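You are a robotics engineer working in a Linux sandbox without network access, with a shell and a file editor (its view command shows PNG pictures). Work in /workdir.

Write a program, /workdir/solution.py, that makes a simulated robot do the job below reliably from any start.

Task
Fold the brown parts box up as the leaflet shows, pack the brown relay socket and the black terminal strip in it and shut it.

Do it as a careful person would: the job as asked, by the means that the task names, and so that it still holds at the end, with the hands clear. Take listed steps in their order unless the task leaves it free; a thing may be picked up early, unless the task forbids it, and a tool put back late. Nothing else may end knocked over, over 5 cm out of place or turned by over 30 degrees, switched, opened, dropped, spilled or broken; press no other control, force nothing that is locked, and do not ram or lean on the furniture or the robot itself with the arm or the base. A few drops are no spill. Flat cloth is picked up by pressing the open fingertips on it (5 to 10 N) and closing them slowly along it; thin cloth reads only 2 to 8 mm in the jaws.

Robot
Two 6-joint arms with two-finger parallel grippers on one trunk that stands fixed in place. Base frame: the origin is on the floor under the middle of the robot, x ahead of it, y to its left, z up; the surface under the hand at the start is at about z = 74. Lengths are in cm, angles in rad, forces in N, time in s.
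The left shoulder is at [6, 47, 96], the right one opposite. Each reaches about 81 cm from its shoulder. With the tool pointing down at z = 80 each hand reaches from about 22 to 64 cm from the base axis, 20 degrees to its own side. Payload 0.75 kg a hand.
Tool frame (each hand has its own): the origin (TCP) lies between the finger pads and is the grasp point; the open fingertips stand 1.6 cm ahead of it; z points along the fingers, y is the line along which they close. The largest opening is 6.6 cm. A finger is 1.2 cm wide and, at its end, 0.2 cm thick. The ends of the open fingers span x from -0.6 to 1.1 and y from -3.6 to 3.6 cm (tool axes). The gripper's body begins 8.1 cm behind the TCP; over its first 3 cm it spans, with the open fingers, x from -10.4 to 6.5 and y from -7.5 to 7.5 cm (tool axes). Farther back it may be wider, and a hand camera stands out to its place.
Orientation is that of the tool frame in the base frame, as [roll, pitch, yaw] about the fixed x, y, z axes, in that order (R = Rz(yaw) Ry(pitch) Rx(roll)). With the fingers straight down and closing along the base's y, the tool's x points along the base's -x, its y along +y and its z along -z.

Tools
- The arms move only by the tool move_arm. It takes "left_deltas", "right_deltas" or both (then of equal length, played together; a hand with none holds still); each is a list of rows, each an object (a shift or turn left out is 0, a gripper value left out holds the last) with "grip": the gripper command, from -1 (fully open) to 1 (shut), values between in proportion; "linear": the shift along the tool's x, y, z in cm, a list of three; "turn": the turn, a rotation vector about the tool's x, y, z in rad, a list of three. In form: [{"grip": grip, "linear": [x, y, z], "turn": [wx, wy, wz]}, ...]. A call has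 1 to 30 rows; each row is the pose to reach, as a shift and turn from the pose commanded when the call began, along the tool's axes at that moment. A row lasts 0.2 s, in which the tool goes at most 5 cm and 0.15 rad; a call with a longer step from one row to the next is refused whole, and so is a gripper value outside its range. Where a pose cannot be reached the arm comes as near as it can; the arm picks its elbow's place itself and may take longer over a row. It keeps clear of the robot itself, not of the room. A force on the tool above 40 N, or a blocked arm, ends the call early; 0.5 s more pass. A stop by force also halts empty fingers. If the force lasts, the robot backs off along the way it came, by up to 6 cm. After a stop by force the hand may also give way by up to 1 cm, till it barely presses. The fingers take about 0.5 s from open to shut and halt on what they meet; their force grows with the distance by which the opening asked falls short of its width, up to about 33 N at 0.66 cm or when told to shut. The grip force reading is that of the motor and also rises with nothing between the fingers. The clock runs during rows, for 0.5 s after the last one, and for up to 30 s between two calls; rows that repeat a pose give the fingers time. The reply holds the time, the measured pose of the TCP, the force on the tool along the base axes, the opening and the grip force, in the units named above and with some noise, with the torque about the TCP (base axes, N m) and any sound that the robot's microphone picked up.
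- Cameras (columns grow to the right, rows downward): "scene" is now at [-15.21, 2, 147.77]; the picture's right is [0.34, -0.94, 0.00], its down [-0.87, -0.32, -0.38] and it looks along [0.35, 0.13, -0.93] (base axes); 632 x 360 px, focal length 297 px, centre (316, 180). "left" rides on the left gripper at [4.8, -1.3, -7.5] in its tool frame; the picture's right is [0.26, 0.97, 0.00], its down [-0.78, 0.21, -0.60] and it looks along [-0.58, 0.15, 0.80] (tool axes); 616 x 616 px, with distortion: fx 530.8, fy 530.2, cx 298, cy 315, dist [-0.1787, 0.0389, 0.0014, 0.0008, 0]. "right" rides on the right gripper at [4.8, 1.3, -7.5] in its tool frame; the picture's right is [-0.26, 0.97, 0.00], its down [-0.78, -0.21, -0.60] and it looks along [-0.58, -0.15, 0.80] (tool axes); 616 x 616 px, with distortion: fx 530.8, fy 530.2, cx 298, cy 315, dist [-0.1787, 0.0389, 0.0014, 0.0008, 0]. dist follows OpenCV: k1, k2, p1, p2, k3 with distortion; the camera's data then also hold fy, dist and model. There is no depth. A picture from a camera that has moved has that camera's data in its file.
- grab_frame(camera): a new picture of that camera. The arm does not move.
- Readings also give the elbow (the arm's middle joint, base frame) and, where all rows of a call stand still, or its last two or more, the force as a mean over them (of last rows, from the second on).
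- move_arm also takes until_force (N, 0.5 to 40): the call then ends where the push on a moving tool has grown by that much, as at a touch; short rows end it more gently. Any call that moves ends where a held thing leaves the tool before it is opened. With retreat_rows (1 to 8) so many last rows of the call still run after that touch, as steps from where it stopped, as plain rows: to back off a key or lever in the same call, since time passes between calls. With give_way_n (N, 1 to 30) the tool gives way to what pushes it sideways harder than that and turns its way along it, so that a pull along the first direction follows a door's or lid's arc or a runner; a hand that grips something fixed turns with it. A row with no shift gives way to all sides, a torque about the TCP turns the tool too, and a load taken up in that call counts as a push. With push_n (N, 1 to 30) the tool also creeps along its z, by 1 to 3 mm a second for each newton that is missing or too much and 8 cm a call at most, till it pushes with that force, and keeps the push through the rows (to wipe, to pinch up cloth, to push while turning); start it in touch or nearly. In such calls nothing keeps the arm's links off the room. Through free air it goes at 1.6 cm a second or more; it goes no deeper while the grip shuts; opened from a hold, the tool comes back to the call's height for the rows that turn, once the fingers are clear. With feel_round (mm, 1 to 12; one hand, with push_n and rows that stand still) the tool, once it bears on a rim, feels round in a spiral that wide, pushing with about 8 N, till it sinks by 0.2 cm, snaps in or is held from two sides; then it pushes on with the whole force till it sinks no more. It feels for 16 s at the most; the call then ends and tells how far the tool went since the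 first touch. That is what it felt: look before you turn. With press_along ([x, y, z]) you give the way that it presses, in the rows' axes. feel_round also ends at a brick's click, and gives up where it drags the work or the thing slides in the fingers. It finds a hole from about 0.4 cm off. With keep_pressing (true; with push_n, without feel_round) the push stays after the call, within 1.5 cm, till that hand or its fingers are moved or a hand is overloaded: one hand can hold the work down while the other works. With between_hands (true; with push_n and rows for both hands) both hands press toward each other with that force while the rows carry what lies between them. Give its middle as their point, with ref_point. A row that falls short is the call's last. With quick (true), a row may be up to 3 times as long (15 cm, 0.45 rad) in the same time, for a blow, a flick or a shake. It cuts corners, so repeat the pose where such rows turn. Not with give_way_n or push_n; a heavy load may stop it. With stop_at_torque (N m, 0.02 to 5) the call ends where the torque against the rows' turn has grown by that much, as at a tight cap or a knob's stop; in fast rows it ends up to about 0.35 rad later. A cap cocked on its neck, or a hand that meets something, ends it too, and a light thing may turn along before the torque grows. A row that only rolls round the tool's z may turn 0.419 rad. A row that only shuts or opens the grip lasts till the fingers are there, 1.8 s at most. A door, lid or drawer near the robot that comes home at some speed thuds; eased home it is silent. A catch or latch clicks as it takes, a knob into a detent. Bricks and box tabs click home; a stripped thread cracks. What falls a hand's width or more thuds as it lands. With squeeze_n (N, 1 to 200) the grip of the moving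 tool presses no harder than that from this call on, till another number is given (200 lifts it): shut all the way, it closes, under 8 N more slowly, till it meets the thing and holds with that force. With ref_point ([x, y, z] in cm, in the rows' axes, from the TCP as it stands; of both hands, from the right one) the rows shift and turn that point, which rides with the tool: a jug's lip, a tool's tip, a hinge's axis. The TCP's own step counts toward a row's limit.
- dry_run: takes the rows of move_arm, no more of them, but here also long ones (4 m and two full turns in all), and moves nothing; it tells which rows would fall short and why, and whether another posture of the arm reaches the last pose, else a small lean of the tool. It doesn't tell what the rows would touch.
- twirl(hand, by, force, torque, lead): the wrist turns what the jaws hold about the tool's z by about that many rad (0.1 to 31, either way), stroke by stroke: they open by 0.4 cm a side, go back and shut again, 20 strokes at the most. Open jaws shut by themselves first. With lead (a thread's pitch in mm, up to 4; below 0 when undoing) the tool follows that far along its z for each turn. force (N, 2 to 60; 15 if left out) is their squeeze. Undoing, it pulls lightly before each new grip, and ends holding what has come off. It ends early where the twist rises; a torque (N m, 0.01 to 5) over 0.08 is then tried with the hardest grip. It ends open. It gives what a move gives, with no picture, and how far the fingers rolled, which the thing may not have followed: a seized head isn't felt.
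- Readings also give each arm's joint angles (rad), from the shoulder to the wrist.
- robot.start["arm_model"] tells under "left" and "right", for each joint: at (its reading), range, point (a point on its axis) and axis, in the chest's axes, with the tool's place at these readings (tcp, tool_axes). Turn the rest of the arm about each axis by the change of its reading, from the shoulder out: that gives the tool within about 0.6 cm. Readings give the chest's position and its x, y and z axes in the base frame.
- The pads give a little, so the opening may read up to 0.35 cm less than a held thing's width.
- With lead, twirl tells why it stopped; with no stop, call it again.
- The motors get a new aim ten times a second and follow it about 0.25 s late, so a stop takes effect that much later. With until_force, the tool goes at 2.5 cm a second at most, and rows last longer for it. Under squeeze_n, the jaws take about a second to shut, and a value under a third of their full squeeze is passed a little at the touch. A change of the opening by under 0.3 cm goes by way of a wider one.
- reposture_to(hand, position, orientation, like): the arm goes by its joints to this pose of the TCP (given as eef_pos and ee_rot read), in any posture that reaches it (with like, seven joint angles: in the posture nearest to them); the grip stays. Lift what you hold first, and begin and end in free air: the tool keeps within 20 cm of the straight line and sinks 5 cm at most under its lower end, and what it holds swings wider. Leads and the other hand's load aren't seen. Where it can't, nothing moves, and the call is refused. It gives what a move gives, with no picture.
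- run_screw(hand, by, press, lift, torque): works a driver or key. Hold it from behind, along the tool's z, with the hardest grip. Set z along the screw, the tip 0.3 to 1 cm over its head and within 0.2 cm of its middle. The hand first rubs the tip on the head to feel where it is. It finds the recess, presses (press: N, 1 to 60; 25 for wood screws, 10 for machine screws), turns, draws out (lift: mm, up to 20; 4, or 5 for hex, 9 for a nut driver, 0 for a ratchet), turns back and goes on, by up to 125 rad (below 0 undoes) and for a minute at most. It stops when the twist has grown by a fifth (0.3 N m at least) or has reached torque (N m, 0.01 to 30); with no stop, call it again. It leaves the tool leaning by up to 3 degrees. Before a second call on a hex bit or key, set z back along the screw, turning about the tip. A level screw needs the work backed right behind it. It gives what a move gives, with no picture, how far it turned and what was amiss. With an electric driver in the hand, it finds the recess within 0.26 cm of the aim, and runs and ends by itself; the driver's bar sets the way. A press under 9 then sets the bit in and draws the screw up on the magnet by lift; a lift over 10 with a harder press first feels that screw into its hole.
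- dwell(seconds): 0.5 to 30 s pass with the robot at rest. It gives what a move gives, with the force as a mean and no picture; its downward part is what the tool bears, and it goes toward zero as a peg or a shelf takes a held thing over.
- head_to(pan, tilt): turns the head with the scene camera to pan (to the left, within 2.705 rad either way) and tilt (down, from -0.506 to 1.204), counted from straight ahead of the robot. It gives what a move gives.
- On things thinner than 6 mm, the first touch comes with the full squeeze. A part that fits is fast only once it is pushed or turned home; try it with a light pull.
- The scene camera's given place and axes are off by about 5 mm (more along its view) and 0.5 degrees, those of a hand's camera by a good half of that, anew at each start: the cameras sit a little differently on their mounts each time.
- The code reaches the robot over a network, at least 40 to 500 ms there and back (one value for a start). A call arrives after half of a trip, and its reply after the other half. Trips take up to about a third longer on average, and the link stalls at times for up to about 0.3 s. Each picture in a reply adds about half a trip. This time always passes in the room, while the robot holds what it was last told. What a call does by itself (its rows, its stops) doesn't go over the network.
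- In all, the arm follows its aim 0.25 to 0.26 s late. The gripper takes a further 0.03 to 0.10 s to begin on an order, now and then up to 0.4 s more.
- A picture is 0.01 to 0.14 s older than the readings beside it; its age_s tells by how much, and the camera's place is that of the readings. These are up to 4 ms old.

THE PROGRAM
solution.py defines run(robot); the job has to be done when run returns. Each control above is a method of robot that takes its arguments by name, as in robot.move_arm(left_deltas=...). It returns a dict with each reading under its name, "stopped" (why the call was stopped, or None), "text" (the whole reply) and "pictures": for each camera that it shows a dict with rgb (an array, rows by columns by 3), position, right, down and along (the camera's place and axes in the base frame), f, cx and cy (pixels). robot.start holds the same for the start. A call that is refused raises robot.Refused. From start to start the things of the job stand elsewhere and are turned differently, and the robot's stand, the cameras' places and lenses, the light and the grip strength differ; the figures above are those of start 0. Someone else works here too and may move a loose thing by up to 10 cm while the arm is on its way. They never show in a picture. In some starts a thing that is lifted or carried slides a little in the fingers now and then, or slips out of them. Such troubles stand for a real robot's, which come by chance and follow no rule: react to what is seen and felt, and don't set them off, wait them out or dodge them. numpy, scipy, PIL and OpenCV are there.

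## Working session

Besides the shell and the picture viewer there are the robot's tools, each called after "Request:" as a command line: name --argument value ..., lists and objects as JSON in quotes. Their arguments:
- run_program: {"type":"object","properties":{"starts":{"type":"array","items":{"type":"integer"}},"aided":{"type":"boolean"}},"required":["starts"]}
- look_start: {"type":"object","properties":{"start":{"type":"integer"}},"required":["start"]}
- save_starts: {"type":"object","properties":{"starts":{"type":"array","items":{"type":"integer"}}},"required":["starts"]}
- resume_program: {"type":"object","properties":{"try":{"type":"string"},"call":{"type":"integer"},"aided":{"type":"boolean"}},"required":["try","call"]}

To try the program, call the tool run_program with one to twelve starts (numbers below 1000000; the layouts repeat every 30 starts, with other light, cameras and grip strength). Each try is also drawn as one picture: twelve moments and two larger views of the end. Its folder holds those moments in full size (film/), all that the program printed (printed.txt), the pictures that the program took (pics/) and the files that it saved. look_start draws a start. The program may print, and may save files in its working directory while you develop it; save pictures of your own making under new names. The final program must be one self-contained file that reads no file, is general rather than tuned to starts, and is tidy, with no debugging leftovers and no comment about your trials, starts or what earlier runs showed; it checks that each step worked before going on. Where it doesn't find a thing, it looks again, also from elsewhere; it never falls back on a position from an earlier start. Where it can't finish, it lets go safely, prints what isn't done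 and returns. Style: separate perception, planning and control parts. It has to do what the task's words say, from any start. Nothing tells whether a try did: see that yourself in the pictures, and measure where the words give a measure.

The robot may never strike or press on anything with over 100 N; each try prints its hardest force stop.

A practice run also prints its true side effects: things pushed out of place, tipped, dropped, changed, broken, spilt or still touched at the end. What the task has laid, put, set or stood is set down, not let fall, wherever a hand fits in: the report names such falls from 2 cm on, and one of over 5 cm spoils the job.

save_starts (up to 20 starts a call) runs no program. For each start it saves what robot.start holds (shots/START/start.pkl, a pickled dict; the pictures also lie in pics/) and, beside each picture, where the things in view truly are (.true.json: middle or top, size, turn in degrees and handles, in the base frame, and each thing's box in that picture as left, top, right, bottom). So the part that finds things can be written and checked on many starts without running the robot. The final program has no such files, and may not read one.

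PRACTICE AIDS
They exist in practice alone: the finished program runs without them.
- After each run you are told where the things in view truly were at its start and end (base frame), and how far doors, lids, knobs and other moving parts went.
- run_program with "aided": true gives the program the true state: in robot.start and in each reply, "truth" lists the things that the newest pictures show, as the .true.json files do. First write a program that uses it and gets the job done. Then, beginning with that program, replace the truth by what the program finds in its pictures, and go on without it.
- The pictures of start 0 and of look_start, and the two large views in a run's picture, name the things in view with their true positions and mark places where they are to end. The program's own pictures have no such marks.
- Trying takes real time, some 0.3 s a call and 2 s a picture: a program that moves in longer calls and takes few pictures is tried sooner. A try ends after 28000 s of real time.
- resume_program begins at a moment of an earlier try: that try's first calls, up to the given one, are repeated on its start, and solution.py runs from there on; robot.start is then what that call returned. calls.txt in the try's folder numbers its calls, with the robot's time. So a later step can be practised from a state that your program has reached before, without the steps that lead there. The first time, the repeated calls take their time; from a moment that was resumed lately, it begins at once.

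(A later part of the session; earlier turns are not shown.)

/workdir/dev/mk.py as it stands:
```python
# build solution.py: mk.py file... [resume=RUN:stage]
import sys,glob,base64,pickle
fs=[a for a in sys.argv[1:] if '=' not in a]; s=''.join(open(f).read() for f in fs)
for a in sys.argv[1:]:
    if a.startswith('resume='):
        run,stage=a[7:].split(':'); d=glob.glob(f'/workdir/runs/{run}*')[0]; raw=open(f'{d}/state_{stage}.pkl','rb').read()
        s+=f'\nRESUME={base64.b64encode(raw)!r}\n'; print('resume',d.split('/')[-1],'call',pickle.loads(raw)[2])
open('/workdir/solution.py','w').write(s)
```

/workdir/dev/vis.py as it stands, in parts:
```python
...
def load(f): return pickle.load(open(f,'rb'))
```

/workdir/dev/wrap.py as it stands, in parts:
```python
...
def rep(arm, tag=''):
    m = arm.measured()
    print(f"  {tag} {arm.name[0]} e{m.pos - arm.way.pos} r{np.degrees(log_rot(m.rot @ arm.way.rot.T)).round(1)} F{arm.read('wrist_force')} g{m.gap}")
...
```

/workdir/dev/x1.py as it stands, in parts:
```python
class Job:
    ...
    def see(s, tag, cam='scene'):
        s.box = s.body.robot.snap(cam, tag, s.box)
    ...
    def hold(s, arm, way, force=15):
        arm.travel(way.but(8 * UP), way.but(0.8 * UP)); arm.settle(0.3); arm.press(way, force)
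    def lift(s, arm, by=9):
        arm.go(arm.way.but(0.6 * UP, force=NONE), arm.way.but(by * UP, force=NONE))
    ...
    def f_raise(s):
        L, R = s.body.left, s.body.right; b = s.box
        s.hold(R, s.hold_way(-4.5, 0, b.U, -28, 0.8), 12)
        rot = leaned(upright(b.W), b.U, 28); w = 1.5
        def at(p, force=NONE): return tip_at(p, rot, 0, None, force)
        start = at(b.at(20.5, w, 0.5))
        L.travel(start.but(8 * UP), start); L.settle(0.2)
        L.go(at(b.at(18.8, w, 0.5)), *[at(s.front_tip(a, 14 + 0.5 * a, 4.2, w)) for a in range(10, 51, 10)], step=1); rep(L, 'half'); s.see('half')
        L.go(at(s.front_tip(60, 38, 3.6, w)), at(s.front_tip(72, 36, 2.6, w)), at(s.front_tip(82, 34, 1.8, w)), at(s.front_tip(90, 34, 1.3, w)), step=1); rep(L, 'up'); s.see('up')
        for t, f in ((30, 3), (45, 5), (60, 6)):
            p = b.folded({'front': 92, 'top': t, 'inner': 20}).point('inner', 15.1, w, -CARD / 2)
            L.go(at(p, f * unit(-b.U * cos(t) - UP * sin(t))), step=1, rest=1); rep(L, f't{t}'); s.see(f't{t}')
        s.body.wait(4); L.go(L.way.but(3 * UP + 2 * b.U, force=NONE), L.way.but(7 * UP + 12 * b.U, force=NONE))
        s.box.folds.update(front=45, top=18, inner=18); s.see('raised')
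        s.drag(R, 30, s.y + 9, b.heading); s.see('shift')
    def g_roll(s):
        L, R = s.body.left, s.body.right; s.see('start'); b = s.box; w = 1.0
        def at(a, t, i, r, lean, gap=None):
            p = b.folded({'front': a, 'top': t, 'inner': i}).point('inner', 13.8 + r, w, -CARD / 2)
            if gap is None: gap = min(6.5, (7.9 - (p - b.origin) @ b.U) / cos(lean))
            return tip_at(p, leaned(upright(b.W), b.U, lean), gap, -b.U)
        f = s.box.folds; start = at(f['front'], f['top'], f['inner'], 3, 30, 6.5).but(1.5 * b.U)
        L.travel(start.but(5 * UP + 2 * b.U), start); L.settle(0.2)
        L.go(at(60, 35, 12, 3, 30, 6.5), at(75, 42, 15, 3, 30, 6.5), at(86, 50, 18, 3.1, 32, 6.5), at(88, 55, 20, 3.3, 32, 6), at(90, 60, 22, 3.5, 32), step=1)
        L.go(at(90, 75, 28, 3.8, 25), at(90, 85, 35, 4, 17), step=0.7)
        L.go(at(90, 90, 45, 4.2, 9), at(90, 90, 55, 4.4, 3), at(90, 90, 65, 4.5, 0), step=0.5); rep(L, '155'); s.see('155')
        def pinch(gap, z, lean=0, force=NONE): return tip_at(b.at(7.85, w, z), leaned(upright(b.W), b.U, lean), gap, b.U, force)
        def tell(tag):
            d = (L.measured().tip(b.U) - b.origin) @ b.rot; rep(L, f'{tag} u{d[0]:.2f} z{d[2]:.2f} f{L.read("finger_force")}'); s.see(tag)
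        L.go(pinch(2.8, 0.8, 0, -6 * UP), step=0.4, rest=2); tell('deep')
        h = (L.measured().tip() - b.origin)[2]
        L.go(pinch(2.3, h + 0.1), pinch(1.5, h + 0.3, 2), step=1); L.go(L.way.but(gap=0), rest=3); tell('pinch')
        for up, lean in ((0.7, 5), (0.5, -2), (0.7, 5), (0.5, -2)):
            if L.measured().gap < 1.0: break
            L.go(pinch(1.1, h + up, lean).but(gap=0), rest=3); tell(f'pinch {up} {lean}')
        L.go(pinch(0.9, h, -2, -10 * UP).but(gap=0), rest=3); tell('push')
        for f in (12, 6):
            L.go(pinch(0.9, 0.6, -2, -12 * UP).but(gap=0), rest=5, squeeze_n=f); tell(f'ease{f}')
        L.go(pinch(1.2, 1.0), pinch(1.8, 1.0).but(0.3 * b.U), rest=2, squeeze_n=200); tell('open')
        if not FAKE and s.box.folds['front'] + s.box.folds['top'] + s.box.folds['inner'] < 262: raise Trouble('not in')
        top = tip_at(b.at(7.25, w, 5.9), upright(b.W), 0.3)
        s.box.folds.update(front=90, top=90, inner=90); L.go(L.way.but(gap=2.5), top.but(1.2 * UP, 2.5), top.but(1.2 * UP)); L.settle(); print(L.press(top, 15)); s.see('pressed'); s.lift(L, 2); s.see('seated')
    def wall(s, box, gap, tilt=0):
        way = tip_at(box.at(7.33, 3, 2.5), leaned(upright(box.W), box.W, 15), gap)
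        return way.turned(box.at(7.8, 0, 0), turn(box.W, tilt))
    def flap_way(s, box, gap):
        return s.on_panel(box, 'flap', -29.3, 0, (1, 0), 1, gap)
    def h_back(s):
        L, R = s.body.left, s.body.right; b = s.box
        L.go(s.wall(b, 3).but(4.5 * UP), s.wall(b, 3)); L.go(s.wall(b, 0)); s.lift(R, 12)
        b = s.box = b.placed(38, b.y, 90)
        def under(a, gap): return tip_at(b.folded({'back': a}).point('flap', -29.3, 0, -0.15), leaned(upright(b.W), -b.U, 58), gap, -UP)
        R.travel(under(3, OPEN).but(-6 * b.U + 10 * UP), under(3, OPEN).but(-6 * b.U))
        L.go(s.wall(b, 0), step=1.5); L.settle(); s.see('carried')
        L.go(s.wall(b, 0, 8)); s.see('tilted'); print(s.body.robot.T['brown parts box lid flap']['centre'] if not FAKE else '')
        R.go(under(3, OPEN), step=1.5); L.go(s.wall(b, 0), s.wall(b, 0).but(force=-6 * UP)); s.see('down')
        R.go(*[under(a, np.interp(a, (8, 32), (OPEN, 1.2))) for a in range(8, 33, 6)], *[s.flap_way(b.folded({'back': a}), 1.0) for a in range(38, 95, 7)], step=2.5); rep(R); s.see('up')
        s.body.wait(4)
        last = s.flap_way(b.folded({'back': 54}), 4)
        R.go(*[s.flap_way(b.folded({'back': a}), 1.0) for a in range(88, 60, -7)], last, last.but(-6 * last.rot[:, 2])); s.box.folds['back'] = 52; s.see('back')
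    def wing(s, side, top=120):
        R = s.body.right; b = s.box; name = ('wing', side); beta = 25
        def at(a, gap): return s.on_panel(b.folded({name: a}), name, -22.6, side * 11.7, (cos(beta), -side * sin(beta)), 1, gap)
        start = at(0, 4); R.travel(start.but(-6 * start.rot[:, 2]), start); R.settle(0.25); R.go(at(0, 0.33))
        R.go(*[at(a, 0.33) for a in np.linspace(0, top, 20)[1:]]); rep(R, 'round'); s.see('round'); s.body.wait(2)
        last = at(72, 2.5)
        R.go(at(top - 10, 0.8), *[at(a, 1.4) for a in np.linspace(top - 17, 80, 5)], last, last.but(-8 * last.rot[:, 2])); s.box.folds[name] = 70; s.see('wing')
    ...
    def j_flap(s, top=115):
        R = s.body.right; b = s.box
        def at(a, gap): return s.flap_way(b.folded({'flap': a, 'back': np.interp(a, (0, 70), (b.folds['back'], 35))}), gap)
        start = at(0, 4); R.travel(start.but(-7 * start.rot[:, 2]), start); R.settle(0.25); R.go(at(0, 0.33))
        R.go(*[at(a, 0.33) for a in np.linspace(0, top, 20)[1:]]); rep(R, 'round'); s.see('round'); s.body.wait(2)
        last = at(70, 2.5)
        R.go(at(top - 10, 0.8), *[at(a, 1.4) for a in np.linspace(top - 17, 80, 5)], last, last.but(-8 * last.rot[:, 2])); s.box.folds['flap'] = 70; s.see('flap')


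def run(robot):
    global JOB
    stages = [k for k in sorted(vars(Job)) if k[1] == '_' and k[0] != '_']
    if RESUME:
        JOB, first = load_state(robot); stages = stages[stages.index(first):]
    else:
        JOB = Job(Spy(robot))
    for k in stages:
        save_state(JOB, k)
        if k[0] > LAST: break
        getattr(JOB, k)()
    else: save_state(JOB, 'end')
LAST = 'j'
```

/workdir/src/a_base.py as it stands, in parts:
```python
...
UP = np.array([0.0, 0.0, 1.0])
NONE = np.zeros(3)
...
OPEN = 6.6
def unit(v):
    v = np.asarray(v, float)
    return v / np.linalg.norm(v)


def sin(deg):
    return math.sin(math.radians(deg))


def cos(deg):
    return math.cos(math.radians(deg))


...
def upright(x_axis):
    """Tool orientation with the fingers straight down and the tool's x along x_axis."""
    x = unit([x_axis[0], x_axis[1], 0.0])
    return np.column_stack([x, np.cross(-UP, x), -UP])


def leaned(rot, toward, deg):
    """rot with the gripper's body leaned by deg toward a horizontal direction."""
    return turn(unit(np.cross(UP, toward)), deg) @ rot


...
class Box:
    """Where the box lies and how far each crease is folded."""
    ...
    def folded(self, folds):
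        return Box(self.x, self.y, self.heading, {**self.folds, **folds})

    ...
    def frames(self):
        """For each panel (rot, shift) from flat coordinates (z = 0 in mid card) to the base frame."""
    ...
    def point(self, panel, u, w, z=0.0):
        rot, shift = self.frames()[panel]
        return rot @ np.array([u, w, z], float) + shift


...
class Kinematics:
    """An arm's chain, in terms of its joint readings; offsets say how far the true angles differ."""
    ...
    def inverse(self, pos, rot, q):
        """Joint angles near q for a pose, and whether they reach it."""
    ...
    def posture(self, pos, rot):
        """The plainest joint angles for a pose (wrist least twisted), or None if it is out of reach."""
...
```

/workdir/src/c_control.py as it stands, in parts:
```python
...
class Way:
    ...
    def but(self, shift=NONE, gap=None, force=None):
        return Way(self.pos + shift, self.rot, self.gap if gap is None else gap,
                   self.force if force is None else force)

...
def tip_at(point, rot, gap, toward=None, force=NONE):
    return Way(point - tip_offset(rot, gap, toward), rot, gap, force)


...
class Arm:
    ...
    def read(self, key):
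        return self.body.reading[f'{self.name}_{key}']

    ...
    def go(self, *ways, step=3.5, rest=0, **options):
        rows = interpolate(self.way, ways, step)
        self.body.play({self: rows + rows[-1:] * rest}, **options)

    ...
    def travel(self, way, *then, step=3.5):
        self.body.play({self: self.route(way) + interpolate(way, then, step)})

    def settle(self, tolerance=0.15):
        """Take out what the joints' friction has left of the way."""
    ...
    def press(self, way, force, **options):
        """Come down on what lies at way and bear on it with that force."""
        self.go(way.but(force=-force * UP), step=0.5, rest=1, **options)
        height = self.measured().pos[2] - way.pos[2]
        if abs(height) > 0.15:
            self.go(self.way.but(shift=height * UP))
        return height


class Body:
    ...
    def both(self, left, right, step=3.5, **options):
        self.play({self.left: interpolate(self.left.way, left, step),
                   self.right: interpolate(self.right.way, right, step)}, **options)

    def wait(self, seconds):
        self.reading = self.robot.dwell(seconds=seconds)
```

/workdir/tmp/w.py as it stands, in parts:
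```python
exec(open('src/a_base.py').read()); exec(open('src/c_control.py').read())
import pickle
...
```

View /workdir/tmp/s.png

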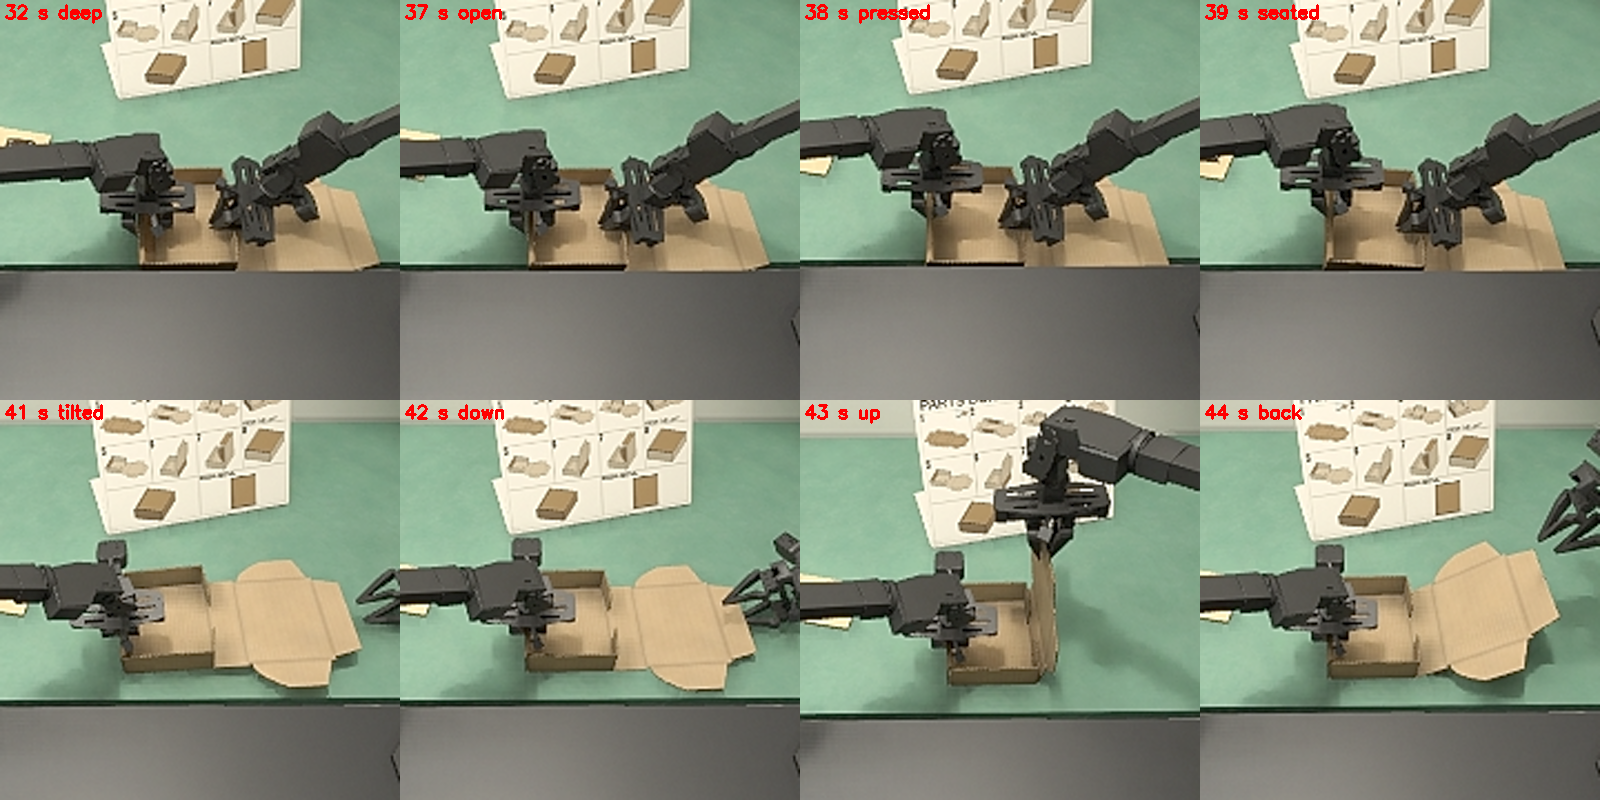

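```bash
cd /workdir
python3 - <<'E'
s=open('src/c_control.py').read()
s=s.replace("self.go(way.but(force=-force * UP), step=0.5, rest=1, **options)","touch = way.but(-0.15 * UP, force=NONE)\n        self.go(touch, touch, way.but(force=-force * UP), step=0.5, rest=1, **options)")
open('src/c_control.py','w').write(s)
s=open('dev/x1.py').read()
i=s.index("        for f in (12, 6):"); j=s.index("        L.go(pinch(1.2, 1.0), pinch(1.8")
s=s[:i]+s[j:]
s=s.replace("L.go(pinch(2.8, 0.8, 0, -6 * UP), step=0.4, rest=2)","L.go(pinch(2.8, 0.9, 0, -3 * UP), step=0.4, rest=2)").replace("rest=2, squeeze_n=200); tell('open')","rest=1); tell('open')")
s=s.replace("top = tip_at(b.at(7.25, w, 5.9), upright(b.W), 0.3)","top = tip_at(b.at(7.15, w, 5.9), upright(b.W), 0.3)").replace("print(L.press(top, 15)); s.see('pressed')","print(L.press(top, 18)); s.see('pressed')")
i=s.index("        s.body.wait(4)\n        last = s.flap_way"); j=s.index("    def wing(")
s=s[:i]+'''        def plate(back, lid, gap): return s.flap_way(b.folded({'back': back, 'lid': lid}), gap)
        R.go(plate(91, 22, 1), plate(91, 22, 0.4)); s.see('over'); s.body.wait(3); R.go(plate(90, 24, 0))
        R.go(plate(80, 36, 0), plate(70, 47, 0), plate(58, 58, 0), step=1.5); rep(R); s.see('lid'); s.body.wait(3)
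        last = plate(46, 30, 4)
        R.go(plate(58, 56, 0.6), plate(52, 42, 1.2), last, last.but(-6 * last.rot[:, 2])); s.box.folds.update(back=46, lid=30); s.see('back')
'''+s[j:]
s=s.replace("for a in range(38, 95, 7)], step=2.5); rep(R); s.see('up')","for a in range(38, 91, 7)], step=2.5)")
s=s.replace("(b.folds['back'], 35))","(b.folds['back'], 12))").replace("s.box.folds['flap'] = 70; s.see('flap')","s.box.folds.update(flap=70, back=12); s.see('flap')")
j=s.index("\n\ndef run(robot)")
s=s[:j]+'''    def k_shut(s):
        L, R = s.body.left, s.body.right; b = s.box
        L.go(s.wall(b, 3), s.wall(b, 3).but(6 * UP)); s.see('free'); b = s.box
        rot = leaned(upright(b.W), b.U, 52)
        def left(u, z): return tip_at(b.at(u, 0, z), rot, 0)
        L.travel(left(7, 8)); L.go(left(7, 6.6)); L.settle(0.25); print(L.press(left(7, 5.9), 12))
        def at(back, lid, r, lean, gap): return tip_at(b.folded({'back': back, 'lid': lid}).point('lid', -13.2 - r, 0, -0.2), leaned(upright(b.W), -b.U, lean), gap, b.U)
        back, lid = b.folds['back'], b.folds['lid']; start = at(back - 5, lid, 11.5, 66, 0)
        R.travel(start.but(-8 * b.U + 3 * UP), start.but(-5 * b.U), start)
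        R.go(at(40, lid + 5, 11, 60, 0), at(60, lid + 8, 9, 52, 0), at(80, lid + 10, 7, 45, 0), at(91, lid + 15, 6, 42, 0), step=1.5); s.see('up')
        R.go(at(91, 52, 5, 42, 2), at(91, 58, 4.2, 44, 5.6), step=0.7); rep(R); s.see('58')
        R.go(at(91, 62, 4, 43, 5.0), step=0.7); s.see('62')
        L.go(left(7.5, 6.4), left(11, 7), left(11, 9.5)); s.see('aside')
        L.go(left(5.6, 9.7), step=1); s.see('tuck')
        s.body.both([left(5.8, 8), left(5.9, 6.4)], [at(91, 68, 4, 38, 4.8), at(91, 75, 4, 33, 4.7)], step=0.4); s.see('in')
        L.go(left(9, 7), left(12, 10), step=1.5); s.see('out')
        R.go(at(91, 82, 4, 27, 4.6), at(91, 90, 4, 22, 4.5), at(91, 90, 4, 22, 4.5).but(force=-15 * UP), step=0.5, rest=2); s.see('down')
        s.hold(L, left(4.5, 5.9), 12); s.see('both'); s.body.wait(10); s.lift(R, 10); s.see('right off'); s.lift(L, 10); s.see('off'); s.body.wait(10); s.see('later'); s.see('later', 'left')
'''+s[j:]
s=s.replace("LAST = 'j'","LAST = 'k'")
open('dev/x1.py','w').write(s)
E
python3 dev/mk.py src/a_base.py src/c_control.py dev/wrap.py dev/x1.py; FOOT=60 python3 dev/dry.py 24 | sed -n '/h_back/,$p'; python3 dev/mk.py src/a_base.py src/c_control.py dev/wrap.py dev/x1.py resume=036:g_roll
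```

```text
== h_back call 156 t279
!! 110 h_back l~plat:cam=1.3
!! 111 h_back l~plat:cam=1.3
!! 119 h_back r~motor:cam=0.5
!! 120 h_back r~motor:cam=0.4
!! 121 h_back r~motor:cam=0.2 r~arm:cam=1.3
== i_wings call 177 t310
!! 125 wing<i_wings r~fl:rail=0.4
!! 126 wing<i_wings r~fl:rail=1.2
!! 129 wing<i_wings r~fl:rail=0.9 r~fl:cam=0.9
!! 130 wing<i_wings r~fl:cam=0.9
== j_flap call 191 t337
!! 133 j_flap r~fl:rail=-0.1 r~li:cam=-0.1 r~fl:cam=-0.1 r~wF:d405=-0.0
!! 134 j_flap r~fl:rail=-0.1 r~fl:stalk=-0.1 r~li:cam=-0.1 r~wF:d405=-0.0
== k_shut call 198 t351
!! 140 k_shut r~fl:rail=0.0
!! 141 k_shut r~li:rail=1.2
!! 142 k_shut r~li:rail=1.4
== end call 231 t406
dry ok t 406.4 calls 151
resume 036_start24 call 161
```

```bash
cd /workdir; sed -i "s/'flap', -29.3, 0, (1, 0), 1, gap/'flap', -29.3, -2.5, (1, 0), 1, gap/; s/point('flap', -29.3, 0, -0.15)/point('flap', -29.3, -2.5, -0.15)/" dev/x1.py; python3 dev/mk.py src/a_base.py src/c_control.py dev/wrap.py dev/x1.py; FOOT=60 python3 dev/dry.py 24 | sed -n '/h_back/,/i_wings/p'; python3 dev/mk.py src/a_base.py src/c_control.py dev/wrap.py dev/x1.py resume=036:g_roll
```

```text
== h_back call 156 t279
!! 110 h_back l~plat:cam=1.3
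!! 111 h_back l~plat:cam=1.3
== i_wings call 177 t310
resume 036_start24 call 161
```

Request:
resume_program --try "036_start24" --call 161 --aided true

```text
start 24: the program crashed; ended at 352 s after 37 calls; force stops 1, the hardest at 40 N; side effects: lot box inner is still touched; picture: runs/043_start24/film.png
truly, at the start (base frame, cm): brown parts box middle [39.2, -4.7, 74.1], turned -178.0 degrees; brown relay socket middle [46.5, 21.1, 75.9], turned 173.0 degrees; brown parts box inside top [39.2, -4.9, 74.3], turned -178.0 degrees; black terminal strip middle [49.0, 31.2, 75.9], turned -112.0 degrees; brown parts box inner wall middle [38.6, 11.8, 74.1], turned to -0.0 degrees (shut 90.0, open 0.0); brown parts box wall top middle [38.7, 8.8, 74.1], turned to -0.0 degrees (shut 90.0, open 0.0); order board middle [47.7, 26.5, 74.5], turned 168.0 degrees; brown parts box front wall middle [38.9, 5.7, 74.1], turned to -0.0 degrees (shut 90.0, open 0.0); brown parts box right side middle [27.3, -5.1, 74.1], turned to -0.0 degrees (shut 90.0, open 0.0); brown parts box back wall middle [39.6, -15.1, 74.1], turned to -0.0 degrees (shut 90.0, open 0.0); brown parts box right front ear middle [27.0, 5.1, 74.1], turned to -0.0 degrees (shut 90.0, open 0.0); brown parts box right back ear middle [27.7, -15.4, 74.1], turned to 0.0 degrees (shut 90.0, open 0.0); brown parts box left front ear middle [50.8, 6.0, 74.1], turned to -0.0 degrees (shut 90.0, open 0.0); brown parts box left side middle [51.2, -4.3, 74.1], turned to -0.0 degrees (shut 90.0, open 0.0); brown parts box left back ear middle [51.5, -14.5, 74.1], turned to 0.0 degrees (shut 90.0, open 0.0); brown parts box lid middle [40.0, -25.0, 74.1], turned to 0.0 degrees (shut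 90.0, open 0.0)
truly, at the end (base frame, cm): brown parts box middle [36.2, -10.3, 74.1], turned 178.0 degrees; brown parts box inside top [36.2, -10.5, 74.3], turned 178.0 degrees; brown parts box inner wall middle [36.4, -2.5, 79.6], turned to 68.4 degrees (shut 90.0, open 0.0); brown parts box right front ear middle [30.3, -2.9, 76.8], turned to 91.4 degrees (shut 90.0, open 0.0); brown parts box wall top middle [36.5, 0.3, 79.1], turned to 51.3 degrees (shut 90.0, open 0.0); brown parts box front wall middle [36.5, -1.1, 76.5], turned to 56.2 degrees (shut 90.0, open 0.0); brown parts box lid flap middle [35.3, -40.1, 74.2], turned to 0.0 degrees (shut 90.0, open 0.0); brown parts box right side middle [27.1, -10.1, 76.9], turned to 91.5 degrees (shut 90.0, open 0.0); brown parts box left front ear middle [42.5, -3.4, 76.8], turned to 93.5 degrees (shut 90.0, open 0.0); brown parts box left side middle [45.2, -10.6, 76.9], turned to 91.7 degrees (shut 90.0, open 0.0); brown parts box right back ear middle [29.8, -17.8, 76.8], turned to 83.7 degrees (shut 90.0, open 0.0); brown parts box left lid wing middle [46.4, -31.3, 74.2], turned to 0.2 degrees (shut 90.0, open 0.0); brown parts box lid middle [35.6, -30.6, 74.1], turned to -0.0 degrees (shut 90.0, open 0.0); brown parts box left back ear middle [42.1, -18.2, 76.8], turned to 82.9 degrees (shut 90.0, open 0.0); brown parts box back wall middle [35.9, -20.7, 74.1], turned to 0.0 degrees (shut 90.0, open 0.0); brown parts box right lid wing middle [24.8, -30.7, 74.2], turned to 0.1 degrees (shut 90.0, open 0.0)
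truly, parts that move: brown parts box inner wall turns from 90 (shut) to 0 (open) degrees: -0 at the start, -0 to 109.8 on the way, 68.4 at the end; brown parts box wall top turns from 90 (shut) to 0 (open) degrees: -0 at the start, -0 to 97.8 on the way, 51.3 at the end; brown parts box front wall turns from 90 (shut) to 0 (open) degrees: -0 at the start, -0 to 90.6 on the way, 56.2 at the end; brown parts box right side turns from 90 (shut) to 0 (open) degrees: -0 at the start, -0 to 91.5 on the way, 91.5 at the end; brown parts box back wall turns from 90 (shut) to 0 (open) degrees: -0 at the start, -0 to 8.8 on the way, 0 at the end; brown parts box right front ear turns from 90 (shut) to 0 (open) degrees: -0 at the start, -0 to 124.9 on the way, 91.4 at the end; brown parts box right back ear turns from 90 (shut) to 0 (open) degrees: 0 at the start, 0 to 83.9 on the way, 83.7 at the end; brown parts box left front ear turns from 90 (shut) to 0 (open) degrees: -0 at the start, -0 to 124.9 on the way, 93.5 at the end
held thing left the tool; the commanded pose is now the measured one
  >>[168] stopped (left hand): the held thing left the tool; the commanded pose is now the measured one
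  155 l e[ 0.28 -0.2   0.28] r[-0.8 -0.5 -0. ] F[-2.1, 4.0, 4.5] g2.94
#31 t320 155: (30.2,-9.8,90) fr=90 to=98 in=53 sN=90 eNf=90 eNb=84 sF=91 eFf=92 eFb=83
  deep u7.66 z0.77 f0.7 l e[ 0.19 -0.19 -0.11] r[-0.6 -0.4 -0.1] F[1.4, -3.5, 3.0] g2.84
#32 t321 deep: (30.2,-9.9,90) fr=90 to=98 in=60 sN=90 eNf=90 eNb=84 sF=91 eFf=91 eFb=83
  pinch u7.63 z0.95 f31.7 l e[-0.15  0.11 -0.15] r[ 0.2  0.1 -0.1] F[1.0, -5.9, -3.0] g0.83
#33 t324 pinch: (29.9,-9.8,90) fr=90 to=70 in=110 sN=90 eNf=90 eNb=84 sF=91 eFf=90 eFb=83
  push u7.67 z0.96 f31.5 l e[-0.12 -0.14  0.18] r[-0.4 -0.1  0. ] F[-2.5, 3.1, 16.6] g0.83
#34 t326 push: (29.9,-9.8,90) fr=90 to=75 in=105 sN=90 eNf=90 eNb=84 sF=91 eFf=90 eFb=83
  open u8.25 z0.70 f0.1 l e[-0.12  0.09 -0.3 ] r[ 0.3  0.2 -0. ] F[2.1, -6.3, -1.9] g1.79
#35 t327 open: (29.9,-9.8,90) fr=90 to=80 in=99 sN=90 eNf=90 eNb=84 sF=91 eFf=90 eFb=83
-0.647084419623809
#36 t336 pressed: (29.5,-9.1,89) fr=90 to=79 in=102 sN=90 eNf=90 eNb=84 sF=91 eFf=90 eFb=83
#37 t337 seated: (29.6,-9.0,89,tilt9) fr=90 to=66 in=110 ba=9 sN=90 eNf=90 eNb=84 sF=91 eFf=90 eFb=83
== h_back call 189 t337
  >>[195] stopped in row 1 (left hand): the force on the tool passed its limit at 40 N (the readings are from after the stop); the commanded pose is now the measured one
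Traceback (most recent call last):
  File "solution.py", line 705, in run
    getattr(JOB, k)()
    ~~~~~~~~~~~~~~~^^
  File "solution.py", line 650, in h_back
    L.go(s.wall(b, 0), step=1.5); L.settle(); s.see('carried')
                                  ~~~~~~~~^^
  File "solution.py", line 372, in settle
    self.go(self.way)
    ~~~~~~~^^^^^^^^^^
  File "solution.py", line 345, in go
    self.body.play({self: rows + rows[-1:] * rest}, **options)
    ~~~~~~~~~~~~~~^^^^^^^^^^^^^^^^^^^^^^^^^^^^^^^^^^^^^^^^^^^^
  File "solution.py", line 421, in play
    raise Trouble(f'a move ended early: {stopped or "out of reach"}')
<run_path>.Trouble: a move ended early: stopped in row 1 (left hand): the force on the tool passed its limit at 40 N (the readings are from after the stop); the commanded pose is now the measured one
```

```bash
cd /workdir
python3 - <<'E'
s=open('dev/x1.py').read()
i=s.index("        top = tip_at(b.at(7.15"); j=s.index("    def wall(")
s=s[:i]+'''        s.box.folds.update(front=90, top=90, inner=90)
        top = tip_at(b.at(5.3, w, 6.5), leaned(upright(b.W), b.U, 80), OPEN, -UP)
        L.go(L.way.but(gap=2.5), L.way.but(7 * UP, 2.5), top.but(2.5 * UP), top.but(0.6 * UP)); L.settle(); print(L.press(top, 18)); s.see('pressed'); s.lift(L, 2); s.see('seated')
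'''+s[j:]
s=s.replace("L.go(s.wall(b, 3).but(4.5 * UP), s.wall(b, 3)); L.go","L.go(s.wall(b, 3).but(6 * UP), s.wall(b, 3)); L.go")
open('dev/x1.py','w').write(s)
E
python3 dev/mk.py src/a_base.py src/c_control.py dev/wrap.py dev/x1.py; FOOT=60 python3 dev/dry.py 24 | sed -n '/g_roll call/,/i_wings/p'; python3 dev/mk.py src/a_base.py src/c_control.py dev/wrap.py dev/x1.py resume=036:g_roll
```

```text
== g_roll call 136 t260
!! 100 g_roll l~in:rail=0.8
!! 101 g_roll l~in:rail=1.0
!! 102 g_roll l~in:rail=0.3
!! 103 g_roll l~in:rail=0.4
!! 104 g_roll l~in:rail=0.7
!! 105 g_roll l~in:rail=0.6
!! 106 g_roll l~in:rail=0.6
== h_back call 156 t281
!! 110 h_back l~plat:cam=1.3
!! 111 h_back l~plat:cam=1.3
== i_wings call 177 t314
resume 036_start24 call 161
```

Request:
resume_program --try "036_start24" --call 161 --aided true

```text
start 24: the program crashed; ended at 378 s after 52 calls; force stops 0; side effects: lot box front is still touched; lot box inner is still touched; picture: runs/044_start24/film.png
truly, at the start (base frame, cm): brown parts box middle [39.2, -4.7, 74.1], turned -178.0 degrees; brown relay socket middle [46.5, 21.1, 75.9], turned 173.0 degrees; brown parts box inside top [39.2, -4.9, 74.3], turned -178.0 degrees; black terminal strip middle [49.0, 31.2, 75.9], turned -112.0 degrees; brown parts box inner wall middle [38.6, 11.8, 74.1], turned to -0.0 degrees (shut 90.0, open 0.0); brown parts box wall top middle [38.7, 8.8, 74.1], turned to -0.0 degrees (shut 90.0, open 0.0); order board middle [47.7, 26.5, 74.5], turned 168.0 degrees; brown parts box front wall middle [38.9, 5.7, 74.1], turned to -0.0 degrees (shut 90.0, open 0.0); brown parts box right side middle [27.3, -5.1, 74.1], turned to -0.0 degrees (shut 90.0, open 0.0);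 brown parts box back wall middle [39.6, -15.1, 74.1], turned to -0.0 degrees (shut 90.0, open 0.0); brown parts box right front ear middle [27.0, 5.1, 74.1], turned to -0.0 degrees (shut 90.0, open 0.0); brown parts box right back ear middle [27.7, -15.4, 74.1], turned to 0.0 degrees (shut 90.0, open 0.0); brown parts box left front ear middle [50.8, 6.0, 74.1], turned to -0.0 degrees (shut 90.0, open 0.0); brown parts box left side middle [51.2, -4.3, 74.1], turned to -0.0 degrees (shut 90.0, open 0.0); brown parts box left back ear middle [51.5, -14.5, 74.1], turned to 0.0 degrees (shut 90.0, open 0.0); brown parts box lid middle [40.0, -25.0, 74.1], turned to 0.0 degrees (shut 90.0, open 0.0)
truly, at the end (base frame, cm): brown parts box middle [37.9, -9.5, 74.1], turned -180.0 degrees; brown parts box inside top [37.9, -9.6, 74.3], turned -180.0 degrees; brown parts box right front ear middle [31.7, -2.1, 76.9], turned to 89.6 degrees (shut 90.0, open 0.0); brown parts box inner wall middle [37.9, -2.4, 77.0], turned to 98.3 degrees (shut 90.0, open 0.0); brown parts box front wall middle [37.9, -1.8, 76.9], turned to 89.9 degrees (shut 90.0, open 0.0); brown parts box wall top middle [37.9, -2.1, 79.7], turned to 82.2 degrees (shut 90.0, open 0.0); brown parts box right lid wing middle [27.2, -25.1, 84.3], turned to 0.1 degrees (shut 90.0, open 0.0); brown parts box right side middle [28.7, -9.5, 76.9], turned to 89.6 degrees (shut 90.0, open 0.0); brown parts box left front ear middle [44.1, -2.1, 76.9], turned to 89.6 degrees (shut 90.0, open 0.0); brown parts box lid middle [38.0, -24.9, 84.0], turned to 17.0 degrees (shut 90.0, open 0.0); brown parts box lid flap middle [38.0, -29.6, 92.1], turned to 1.4 degrees (shut 90.0, open 0.0); brown parts box left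 side middle [47.1, -9.4, 76.9], turned to 89.6 degrees (shut 90.0, open 0.0); brown parts box right back ear middle [31.7, -17.0, 76.9], turned to 86.2 degrees (shut 90.0, open 0.0); brown parts box back wall middle [37.9, -19.2, 76.0], turned to 42.2 degrees (shut 90.0, open 0.0); brown parts box left back ear middle [44.2, -17.0, 76.9], turned to 86.1 degrees (shut 90.0, open 0.0); brown parts box left lid wing middle [48.8, -25.0, 84.3], turned to 0.1 degrees (shut 90.0, open 0.0)
truly, parts that move: brown parts box inner wall turns from 90 (shut) to 0 (open) degrees: -0 at the start, -0 to 109.6 on the way, 98.3 at the end; brown parts box wall top turns from 90 (shut) to 0 (open) degrees: -0 at the start, -0 to 97.6 on the way, 82.2 at the end; brown parts box front wall turns from 90 (shut) to 0 (open) degrees: -0 at the start, -0 to 90.6 on the way, 89.9 at the end; brown parts box right side turns from 90 (shut) to 0 (open) degrees: -0 at the start, -0 to 90.3 on the way, 89.6 at the end; brown parts box back wall turns from 90 (shut) to 0 (open) degrees: -0 at the start, -1.4 to 90.4 on the way, 42.2 at the end; brown parts box right front ear turns from 90 (shut) to 0 (open) degrees: -0 at the start, -0 to 94 on the way, 89.6 at the end; brown parts box right back ear turns from 90 (shut) to 0 (open) degrees: 0 at the start, 0 to 90 on the way, 86.2 at the end; brown parts box left front ear turns from 90 (shut) to 0 (open) degrees: -0 at the start, -0 to 92.8 on the way, 89.6 at the end
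91 eFf=90 eFb=83
  push u7.74 z0.90 f31.1 l e[ 0.07 -0.07  0.04] r[-0.2 -0.2  0.3] F[0.1, 2.1, 14.1] g0.83
#34 t325 push: (29.9,-9.7,90) fr=90 to=75 in=105 sN=90 eNf=90 eNb=84 sF=91 eFf=90 eFb=83
  open u8.05 z0.85 f0.1 l e[-0.23 -0.1  -0.15] r[-0.1  0.1 -0.2] F[3.1, -6.9, -2.0] g1.8
#35 t326 open: (29.9,-9.7,90) fr=90 to=78 in=101 sN=90 eNf=90 eNb=84 sF=91 eFf=90 eFb=83
  >>[183] heard: click, click
-0.2839843622751914
#36 t334 pressed: (29.9,-9.7,90) fr=90 to=81 in=98 sN=90 eNf=90 eNb=84 sF=91 eFf=90 eFb=83
#37 t335 seated: (29.9,-9.7,90) fr=90 to=81 in=98 sN=90 eNf=90 eNb=84 sF=91 eFf=90 eFb=83
== h_back call 187 t335
#38 t349 carried: (37.9,-9.7,90) fr=90 to=82 in=99 sN=90 eNf=90 eNb=84 sF=91 eFf=90 eFb=83
#39 t351 tilted: (38.0,-9.5,90,tilt8) fr=90 to=82 in=99 sN=90 eNf=90 eNb=84 sF=91 eFf=90 eFb=83
[37.8, -39.0, 78.7]
#40 t353 down: (38.0,-9.4,90) fr=90 to=82 in=99 ba=3 li=2 sN=90 eNf=90 eNb=84 sF=91 eFf=90 eFb=83
#41 t360 over: (38.0,-9.5,90,tilt1) fr=90 to=82 in=98 ba=90 li=19 fl=2 sN=90 eNf=90 eNb=90 sF=90 eFf=90 eFb=90
   r e[ 0.16 -0.16  0.74] r[ 0.5 -0.4 -0.2] F[7.9, 7.7, 5.6] g0.17
#42 t366 lid: (38.0,-9.6,90) fr=90 to=82 in=98 ba=72 li=38 fl=6 sN=90 eNf=90 eNb=88 sF=90 eFf=90 eFb=88
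#43 t373 back: (38.0,-9.6,90) fr=90 to=82 in=98 ba=43 li=17 sN=90 eNf=90 eNb=86 sF=90 eFf=90 eFb=86
== i_wings call 209 t373
  >>[210] right hand out of reach, approached as far as the arm can: row 8 (row 8: the arm can't take that pose from this posture; short by 0.8 cm and 0.017 rad)
Traceback (most recent call last):
  File "solution.py", line 706, in run
    getattr(JOB, k)()
    ~~~~~~~~~~~~~~~^^
  File "solution.py", line 668, in i_wings
    s.wing(NEAR); s.wing(FAR)
    ~~~~~~^^^^^^
  File "solution.py", line 663, in wing
    start = at(0, 4); R.travel(start.but(-6 * start.rot[:, 2]), start); R.settle(0.25); R.go(at(0, 0.33))
                      ~~~~~~~~^^^^^^^^^^^^^^^^^^^^^^^^^^^^^^^^^^^^^^^^
  File "solution.py", line 359, in travel
    self.body.play({self: self.route(way) + interpolate(way, then, step)})
    ~~~~~~~~~~~~~~^^^^^^^^^^^^^^^^^^^^^^^^^^^^^^^^^^^^^^^^^^^^^^^^^^^^^^^^
  File "solution.py", line 421, in play
    raise Trouble(f'a move ended early: {stopped or "out of reach"}')
<run_path>.Trouble: a move ended early: out of reach
```

```bash
cd /workdir
cat > tmp/w.py <<'E'
exec(open('src/a_base.py').read()); exec(open('src/c_control.py').read())
import pickle
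np.set_printoptions(precision=1,suppress=True,linewidth=200)
st=pickle.load(open('shots/24/start.pkl','rb')); K=Kinematics(st['arm_model']['right'])
def on_panel(box, panel, u, w, along, flip, gap):
    rot, shift = box.frames()[panel]; z = rot @ unit([along[0], along[1], 0]); y = flip * rot[:, 2]
    return tip_at(rot @ np.array([u, w, 0]) + shift, np.column_stack([np.cross(y, z), y, z]), gap)
side=1
for cx,y,hd in ((38,-10,90),(38,-2,90),(42,-10,90),(36,-10,110)):
  for back,lid in ((43,17),(45,32)):
   for beta in (25,10):
      b=Box(cx,y,hd).folded({'back':back,'lid':lid}); n=('wing',side)
      W=[on_panel(b.folded({n:a}),n,-22.6,side*11.7,(cos(beta),-side*sin(beta)),1,1) for a in range(0,121,5)]
      W=[W[0].but(-d*W[0].rot[:,2]) for d in (6,4,2)]+W
      q=K.posture(W[-5].pos,W[-5].rot); Q=[]
      for w in W[::-1]:
          q,ok=K.inverse(w.pos,w.rot,q); Q.append(q if ok else q*np.nan)
      print(cx,y,hd,lid,beta,Q[-1],Q[-4],Q[-10],Q[0])
E
python3 tmp/w.py
```

```text
38 -10 90 17 25 [ 0.7 -0.7  2.8  0.2  0.4  0.7] [ 0.8 -0.3  2.8  1.3  0.  -0.4] [ 0.9 -0.2  2.6 -0.3  0.4  1.8] [0.6 0.1 2.  0.3 1.1 2.5]
38 -10 90 17 10 [ 0.4 -0.5  2.6  0.6  0.7  0. ] [ 0.5 -0.2  2.6  0.9  0.5 -0.2] [ 0.6 -0.2  2.5  0.6  0.5  0.7] [0.5 0.  2.2 0.5 0.9 2.3]
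38 -10 90 32 25 [ 1.1 -0.4  2.5 -0.4  0.7  1.4] [ 1.  -0.2  2.5 -0.6  0.5  1.5] [ 1.1 -0.1  2.3 -0.5  0.8  2. ] [0.8 0.3 1.8 0.  1.3 2.8]
38 -10 90 32 10 [ 0.8 -0.3  2.3  0.   0.9  0.8] [ 0.8 -0.1  2.4  0.   0.6  0.8] [ 0.9 -0.1  2.3 -0.   0.7  1.5] [0.7 0.1 2.  0.1 1.  2.7]
38 -2 90 17 25 [ 1.1 -0.4  2.6 -0.5  0.3  1.6] [ 1.  -0.1  2.6 -1.4  0.1  2.5] [ 1.1 -0.   2.3 -0.5  0.4  2.1] [0.8 0.3 1.8 0.3 1.1 2.7]
38 -2 90 17 10 [ 0.8 -0.3  2.5  0.5  0.5  0.4] [ 0.8 -0.1  2.4  0.7  0.3  0.2] [ 0.9 -0.   2.3  0.4  0.4  1.1] [0.7 0.2 2.  0.5 0.8 2.5]
38 -2 90 32 25 [ 1.2 -0.2  2.3 -0.5  0.8  1.6] [ 1.2  0.   2.3 -0.6  0.6  1.7] [ 1.2  0.2  2.  -0.5  0.9  2. ] [0.9 0.5 1.5 0.1 1.4 3. ]
38 -2 90 32 10 [ 1.  -0.1  2.1 -0.   0.8  1.1] [ 1.   0.   2.2 -0.   0.7  1.1] [ 1.   0.1  2.  -0.1  0.8  1.6] [0.9 0.3 1.7 0.1 1.1 2.9]
42 -10 90 17 25 [ 0.6 -0.5  2.7  0.5  0.3  0.3] [ 0.6 -0.2  2.7  1.5  0.1 -0.7] [ 0.8 -0.1  2.5 -0.2  0.4  1.5] [0.5 0.2 1.9 0.2 1.2 2.5]
42 -10 90 17 10 [ 0.3 -0.3  2.5  0.7  0.7 -0.1] [ 0.4 -0.1  2.5  0.9  0.5 -0.2] [ 0.5 -0.1  2.4  0.6  0.5  0.6] [0.5 0.1 2.1 0.5 0.9 2.2]
42 -10 90 32 25 [ 0.9 -0.3  2.4 -0.4  0.7  1.2] [ 0.9 -0.1  2.4 -0.5  0.4  1.3] [ 1.   0.   2.2 -0.5  0.8  1.8] [0.7 0.4 1.6 0.  1.4 2.8]
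42 -10 90 32 10 [ 0.7 -0.2  2.2  0.1  0.8  0.7] [ 0.7 -0.1  2.3  0.1  0.6  0.7] [ 0.8  0.   2.2 -0.   0.8  1.3] [0.7 0.2 1.8 0.1 1.1 2.7]
36 -10 110 17 25 [ 0.1 -0.4  2.6  0.9  0.8 -0.7] [ 0.3 -0.1  2.6  1.2  0.6 -1. ] [ 0.5 -0.2  2.5  0.5  0.4  0.4] [0.5 0.2 1.9 0.2 1.2 2.1]
36 -10 110 17 10 [ 0.1 -0.2  2.4  0.7  1.  -0.5] [ 0.2 -0.   2.4  0.8  0.8 -0.6] [ 0.4 -0.1  2.4  0.6  0.8  0.1] [0.4 0.2 2.  0.4 1.1 1.9]
36 -10 110 32 25 [ 0.6 -0.5  2.5  0.1  0.6  0.2] [ 0.7 -0.2  2.5  0.2  0.4  0.2] [ 0.9 -0.1  2.4 -0.3  0.6  1.3] [ 0.8  0.3  1.7 -0.1  1.3  2.5]
36 -10 110 32 10 [ 0.5 -0.3  2.3  0.2  0.9  0.1] [ 0.6 -0.1  2.3  0.3  0.7  0.1] [ 0.7 -0.1  2.3  0.1  0.8  0.8] [0.7 0.2 1.9 0.1 1.1 2.3]
```

```bash
cd /workdir; python3 - <<'E'
s=open('dev/x1.py').read()
i=s.index("        R.go(under(3, OPEN), step=1.5); L.go"); j=s.index("    def wing(")
s=s[:i]+'''        R.go(under(3, OPEN), step=1.5); L.go(s.wall(b, 0)); L.go(s.wall(b, 3), s.wall(b, 3).but(6 * UP)); s.see('down'); b = s.box.folded({'lid': 0, 'flap': 0})
        L.travel(s.ledge(7, 8)); L.go(s.ledge(6.6, 6.6)); L.settle(0.25); print(L.press(s.ledge(6.6, 5.9), 14))
        def push(lid, lean, gap): return tip_at(b.folded({'back': 91, 'lid': lid}).point('flap', -29.3, -2.5, -0.2), leaned(upright(b.W), b.U, lean), gap, -b.U)
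        R.go(*[under(a, np.interp(a, (8, 32), (OPEN, 1.2))) for a in range(8, 33, 6)], *[s.flap_way(b.folded({'back': a}), 1.2) for a in range(38, 91, 7)],
             push(12, 0, 1.5), push(24, 0, 2.2), push(36, 0, 2.8), push(48, -4, 3.3), push(58, -8, 3.6), step=2.5); rep(R); s.see('over'); s.body.wait(6)
        last = s.flap_way(b.folded({'back': 45, 'lid': 30}), 5)
        R.go(push(40, -4, 3.3), s.flap_way(b.folded({'back': 65, 'lid': 32}), 4), last, last.but(-6 * last.rot[:, 2])); s.box.folds.update(back=45, lid=30); s.see('back')
    def ledge(s, u, z, w=3):
        return tip_at(s.box.at(u, w, z), leaned(upright(s.box.W), s.box.U, 56), 0)
'''+s[j:]
s=s.replace("name = ('wing', side); beta = 25","name = ('wing', side); beta = 22")
i=s.index("        L.go(s.wall(b, 3), s.wall(b, 3).but(6 * UP)); s.see('free')"); j=s.index("        def at(back, lid, r, lean, gap)")
s=s[:i]+'''        def left(u, z): return s.ledge(u, z, 0)
'''+s[j:]
s=s.replace("L.go(left(7.5, 6.4), left(11, 7), left(11, 9.5))","L.go(L.way.but(0.5 * UP, force=NONE), left(11, 7), left(11, 9.5))")
s=s.replace("(b.folds['back'], 12))","(b.folds['back'], 42 - b.folds['lid']))").replace("update(flap=70, back=12)","update(flap=70, back=42 - b.folds['lid'])")
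open('dev/x1.py','w').write(s)
E
python3 dev/mk.py src/a_base.py src/c_control.py dev/wrap.py dev/x1.py; FOOT=60 python3 dev/dry.py 24 | sed -n '/h_back call/,$p'; python3 dev/mk.py src/a_base.py src/c_control.py dev/wrap.py dev/x1.py resume=036:g_roll
```

```text
== h_back call 156 t281
!! 110 h_back l~plat:cam=1.3
!! 111 h_back l~plat:cam=1.3
== i_wings call 177 t321
!! 127 wing<i_wings r~fl:rail=0.0
!! 128 wing<i_wings r~fl:rail=0.8
!! 129 travel<wing r~fl:cam=1.1
!! 130 wing<i_wings r~fl:cam=1.1
!! 131 wing<i_wings r~fl:rail=0.4 r~fl:cam=0.8
!! 132 wing<i_wings r~fl:cam=0.8
== j_flap call 191 t348
!! 135 j_flap r~wF:d405=-0.1 r~li:cam=-0.1 r~fl:rail=-0.1 r~fl:stalk=0.0
!! 136 j_flap r~wF:d405=-0.1 r~fl:cam=-0.1 r~fl:rail=-0.1 r~li:cam=-0.0
== k_shut call 198 t362
!! 138 k_shut r~fl:rail=0.0
!! 139 k_shut r~li:rail=1.2
!! 140 k_shut r~li:rail=1.4
== end call 226 t410
dry ok t 409.6 calls 149
resume 036_start24 call 161
```

```bash
cd /workdir; sed -i "s/name = ('wing', side); beta = 22/name = ('wing', side); beta = 28/" dev/x1.py; python3 dev/mk.py src/a_base.py src/c_control.py dev/wrap.py dev/x1.py; FOOT=60 python3 dev/dry.py 24 | sed -n '/i_wings call/,/j_flap call/p'; python3 dev/mk.py src/a_base.py src/c_control.py dev/wrap.py dev/x1.py resume=036:g_roll
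```

```text
== i_wings call 177 t321
!! 127 wing<i_wings r~fl:rail=0.9
Traceback (most recent call last):
  File "/workdir/dev/dry.py", line 71, in <module>
  File "<string>", line 705, in run
  File "<string>", line 670, in i_wings
  File "<string>", line 665, in wing
  File "<string>", line 359, in travel
  File "<string>", line 351, in route
sol.Trouble: the right hand cannot reach

resume 036_start24 call 161
```

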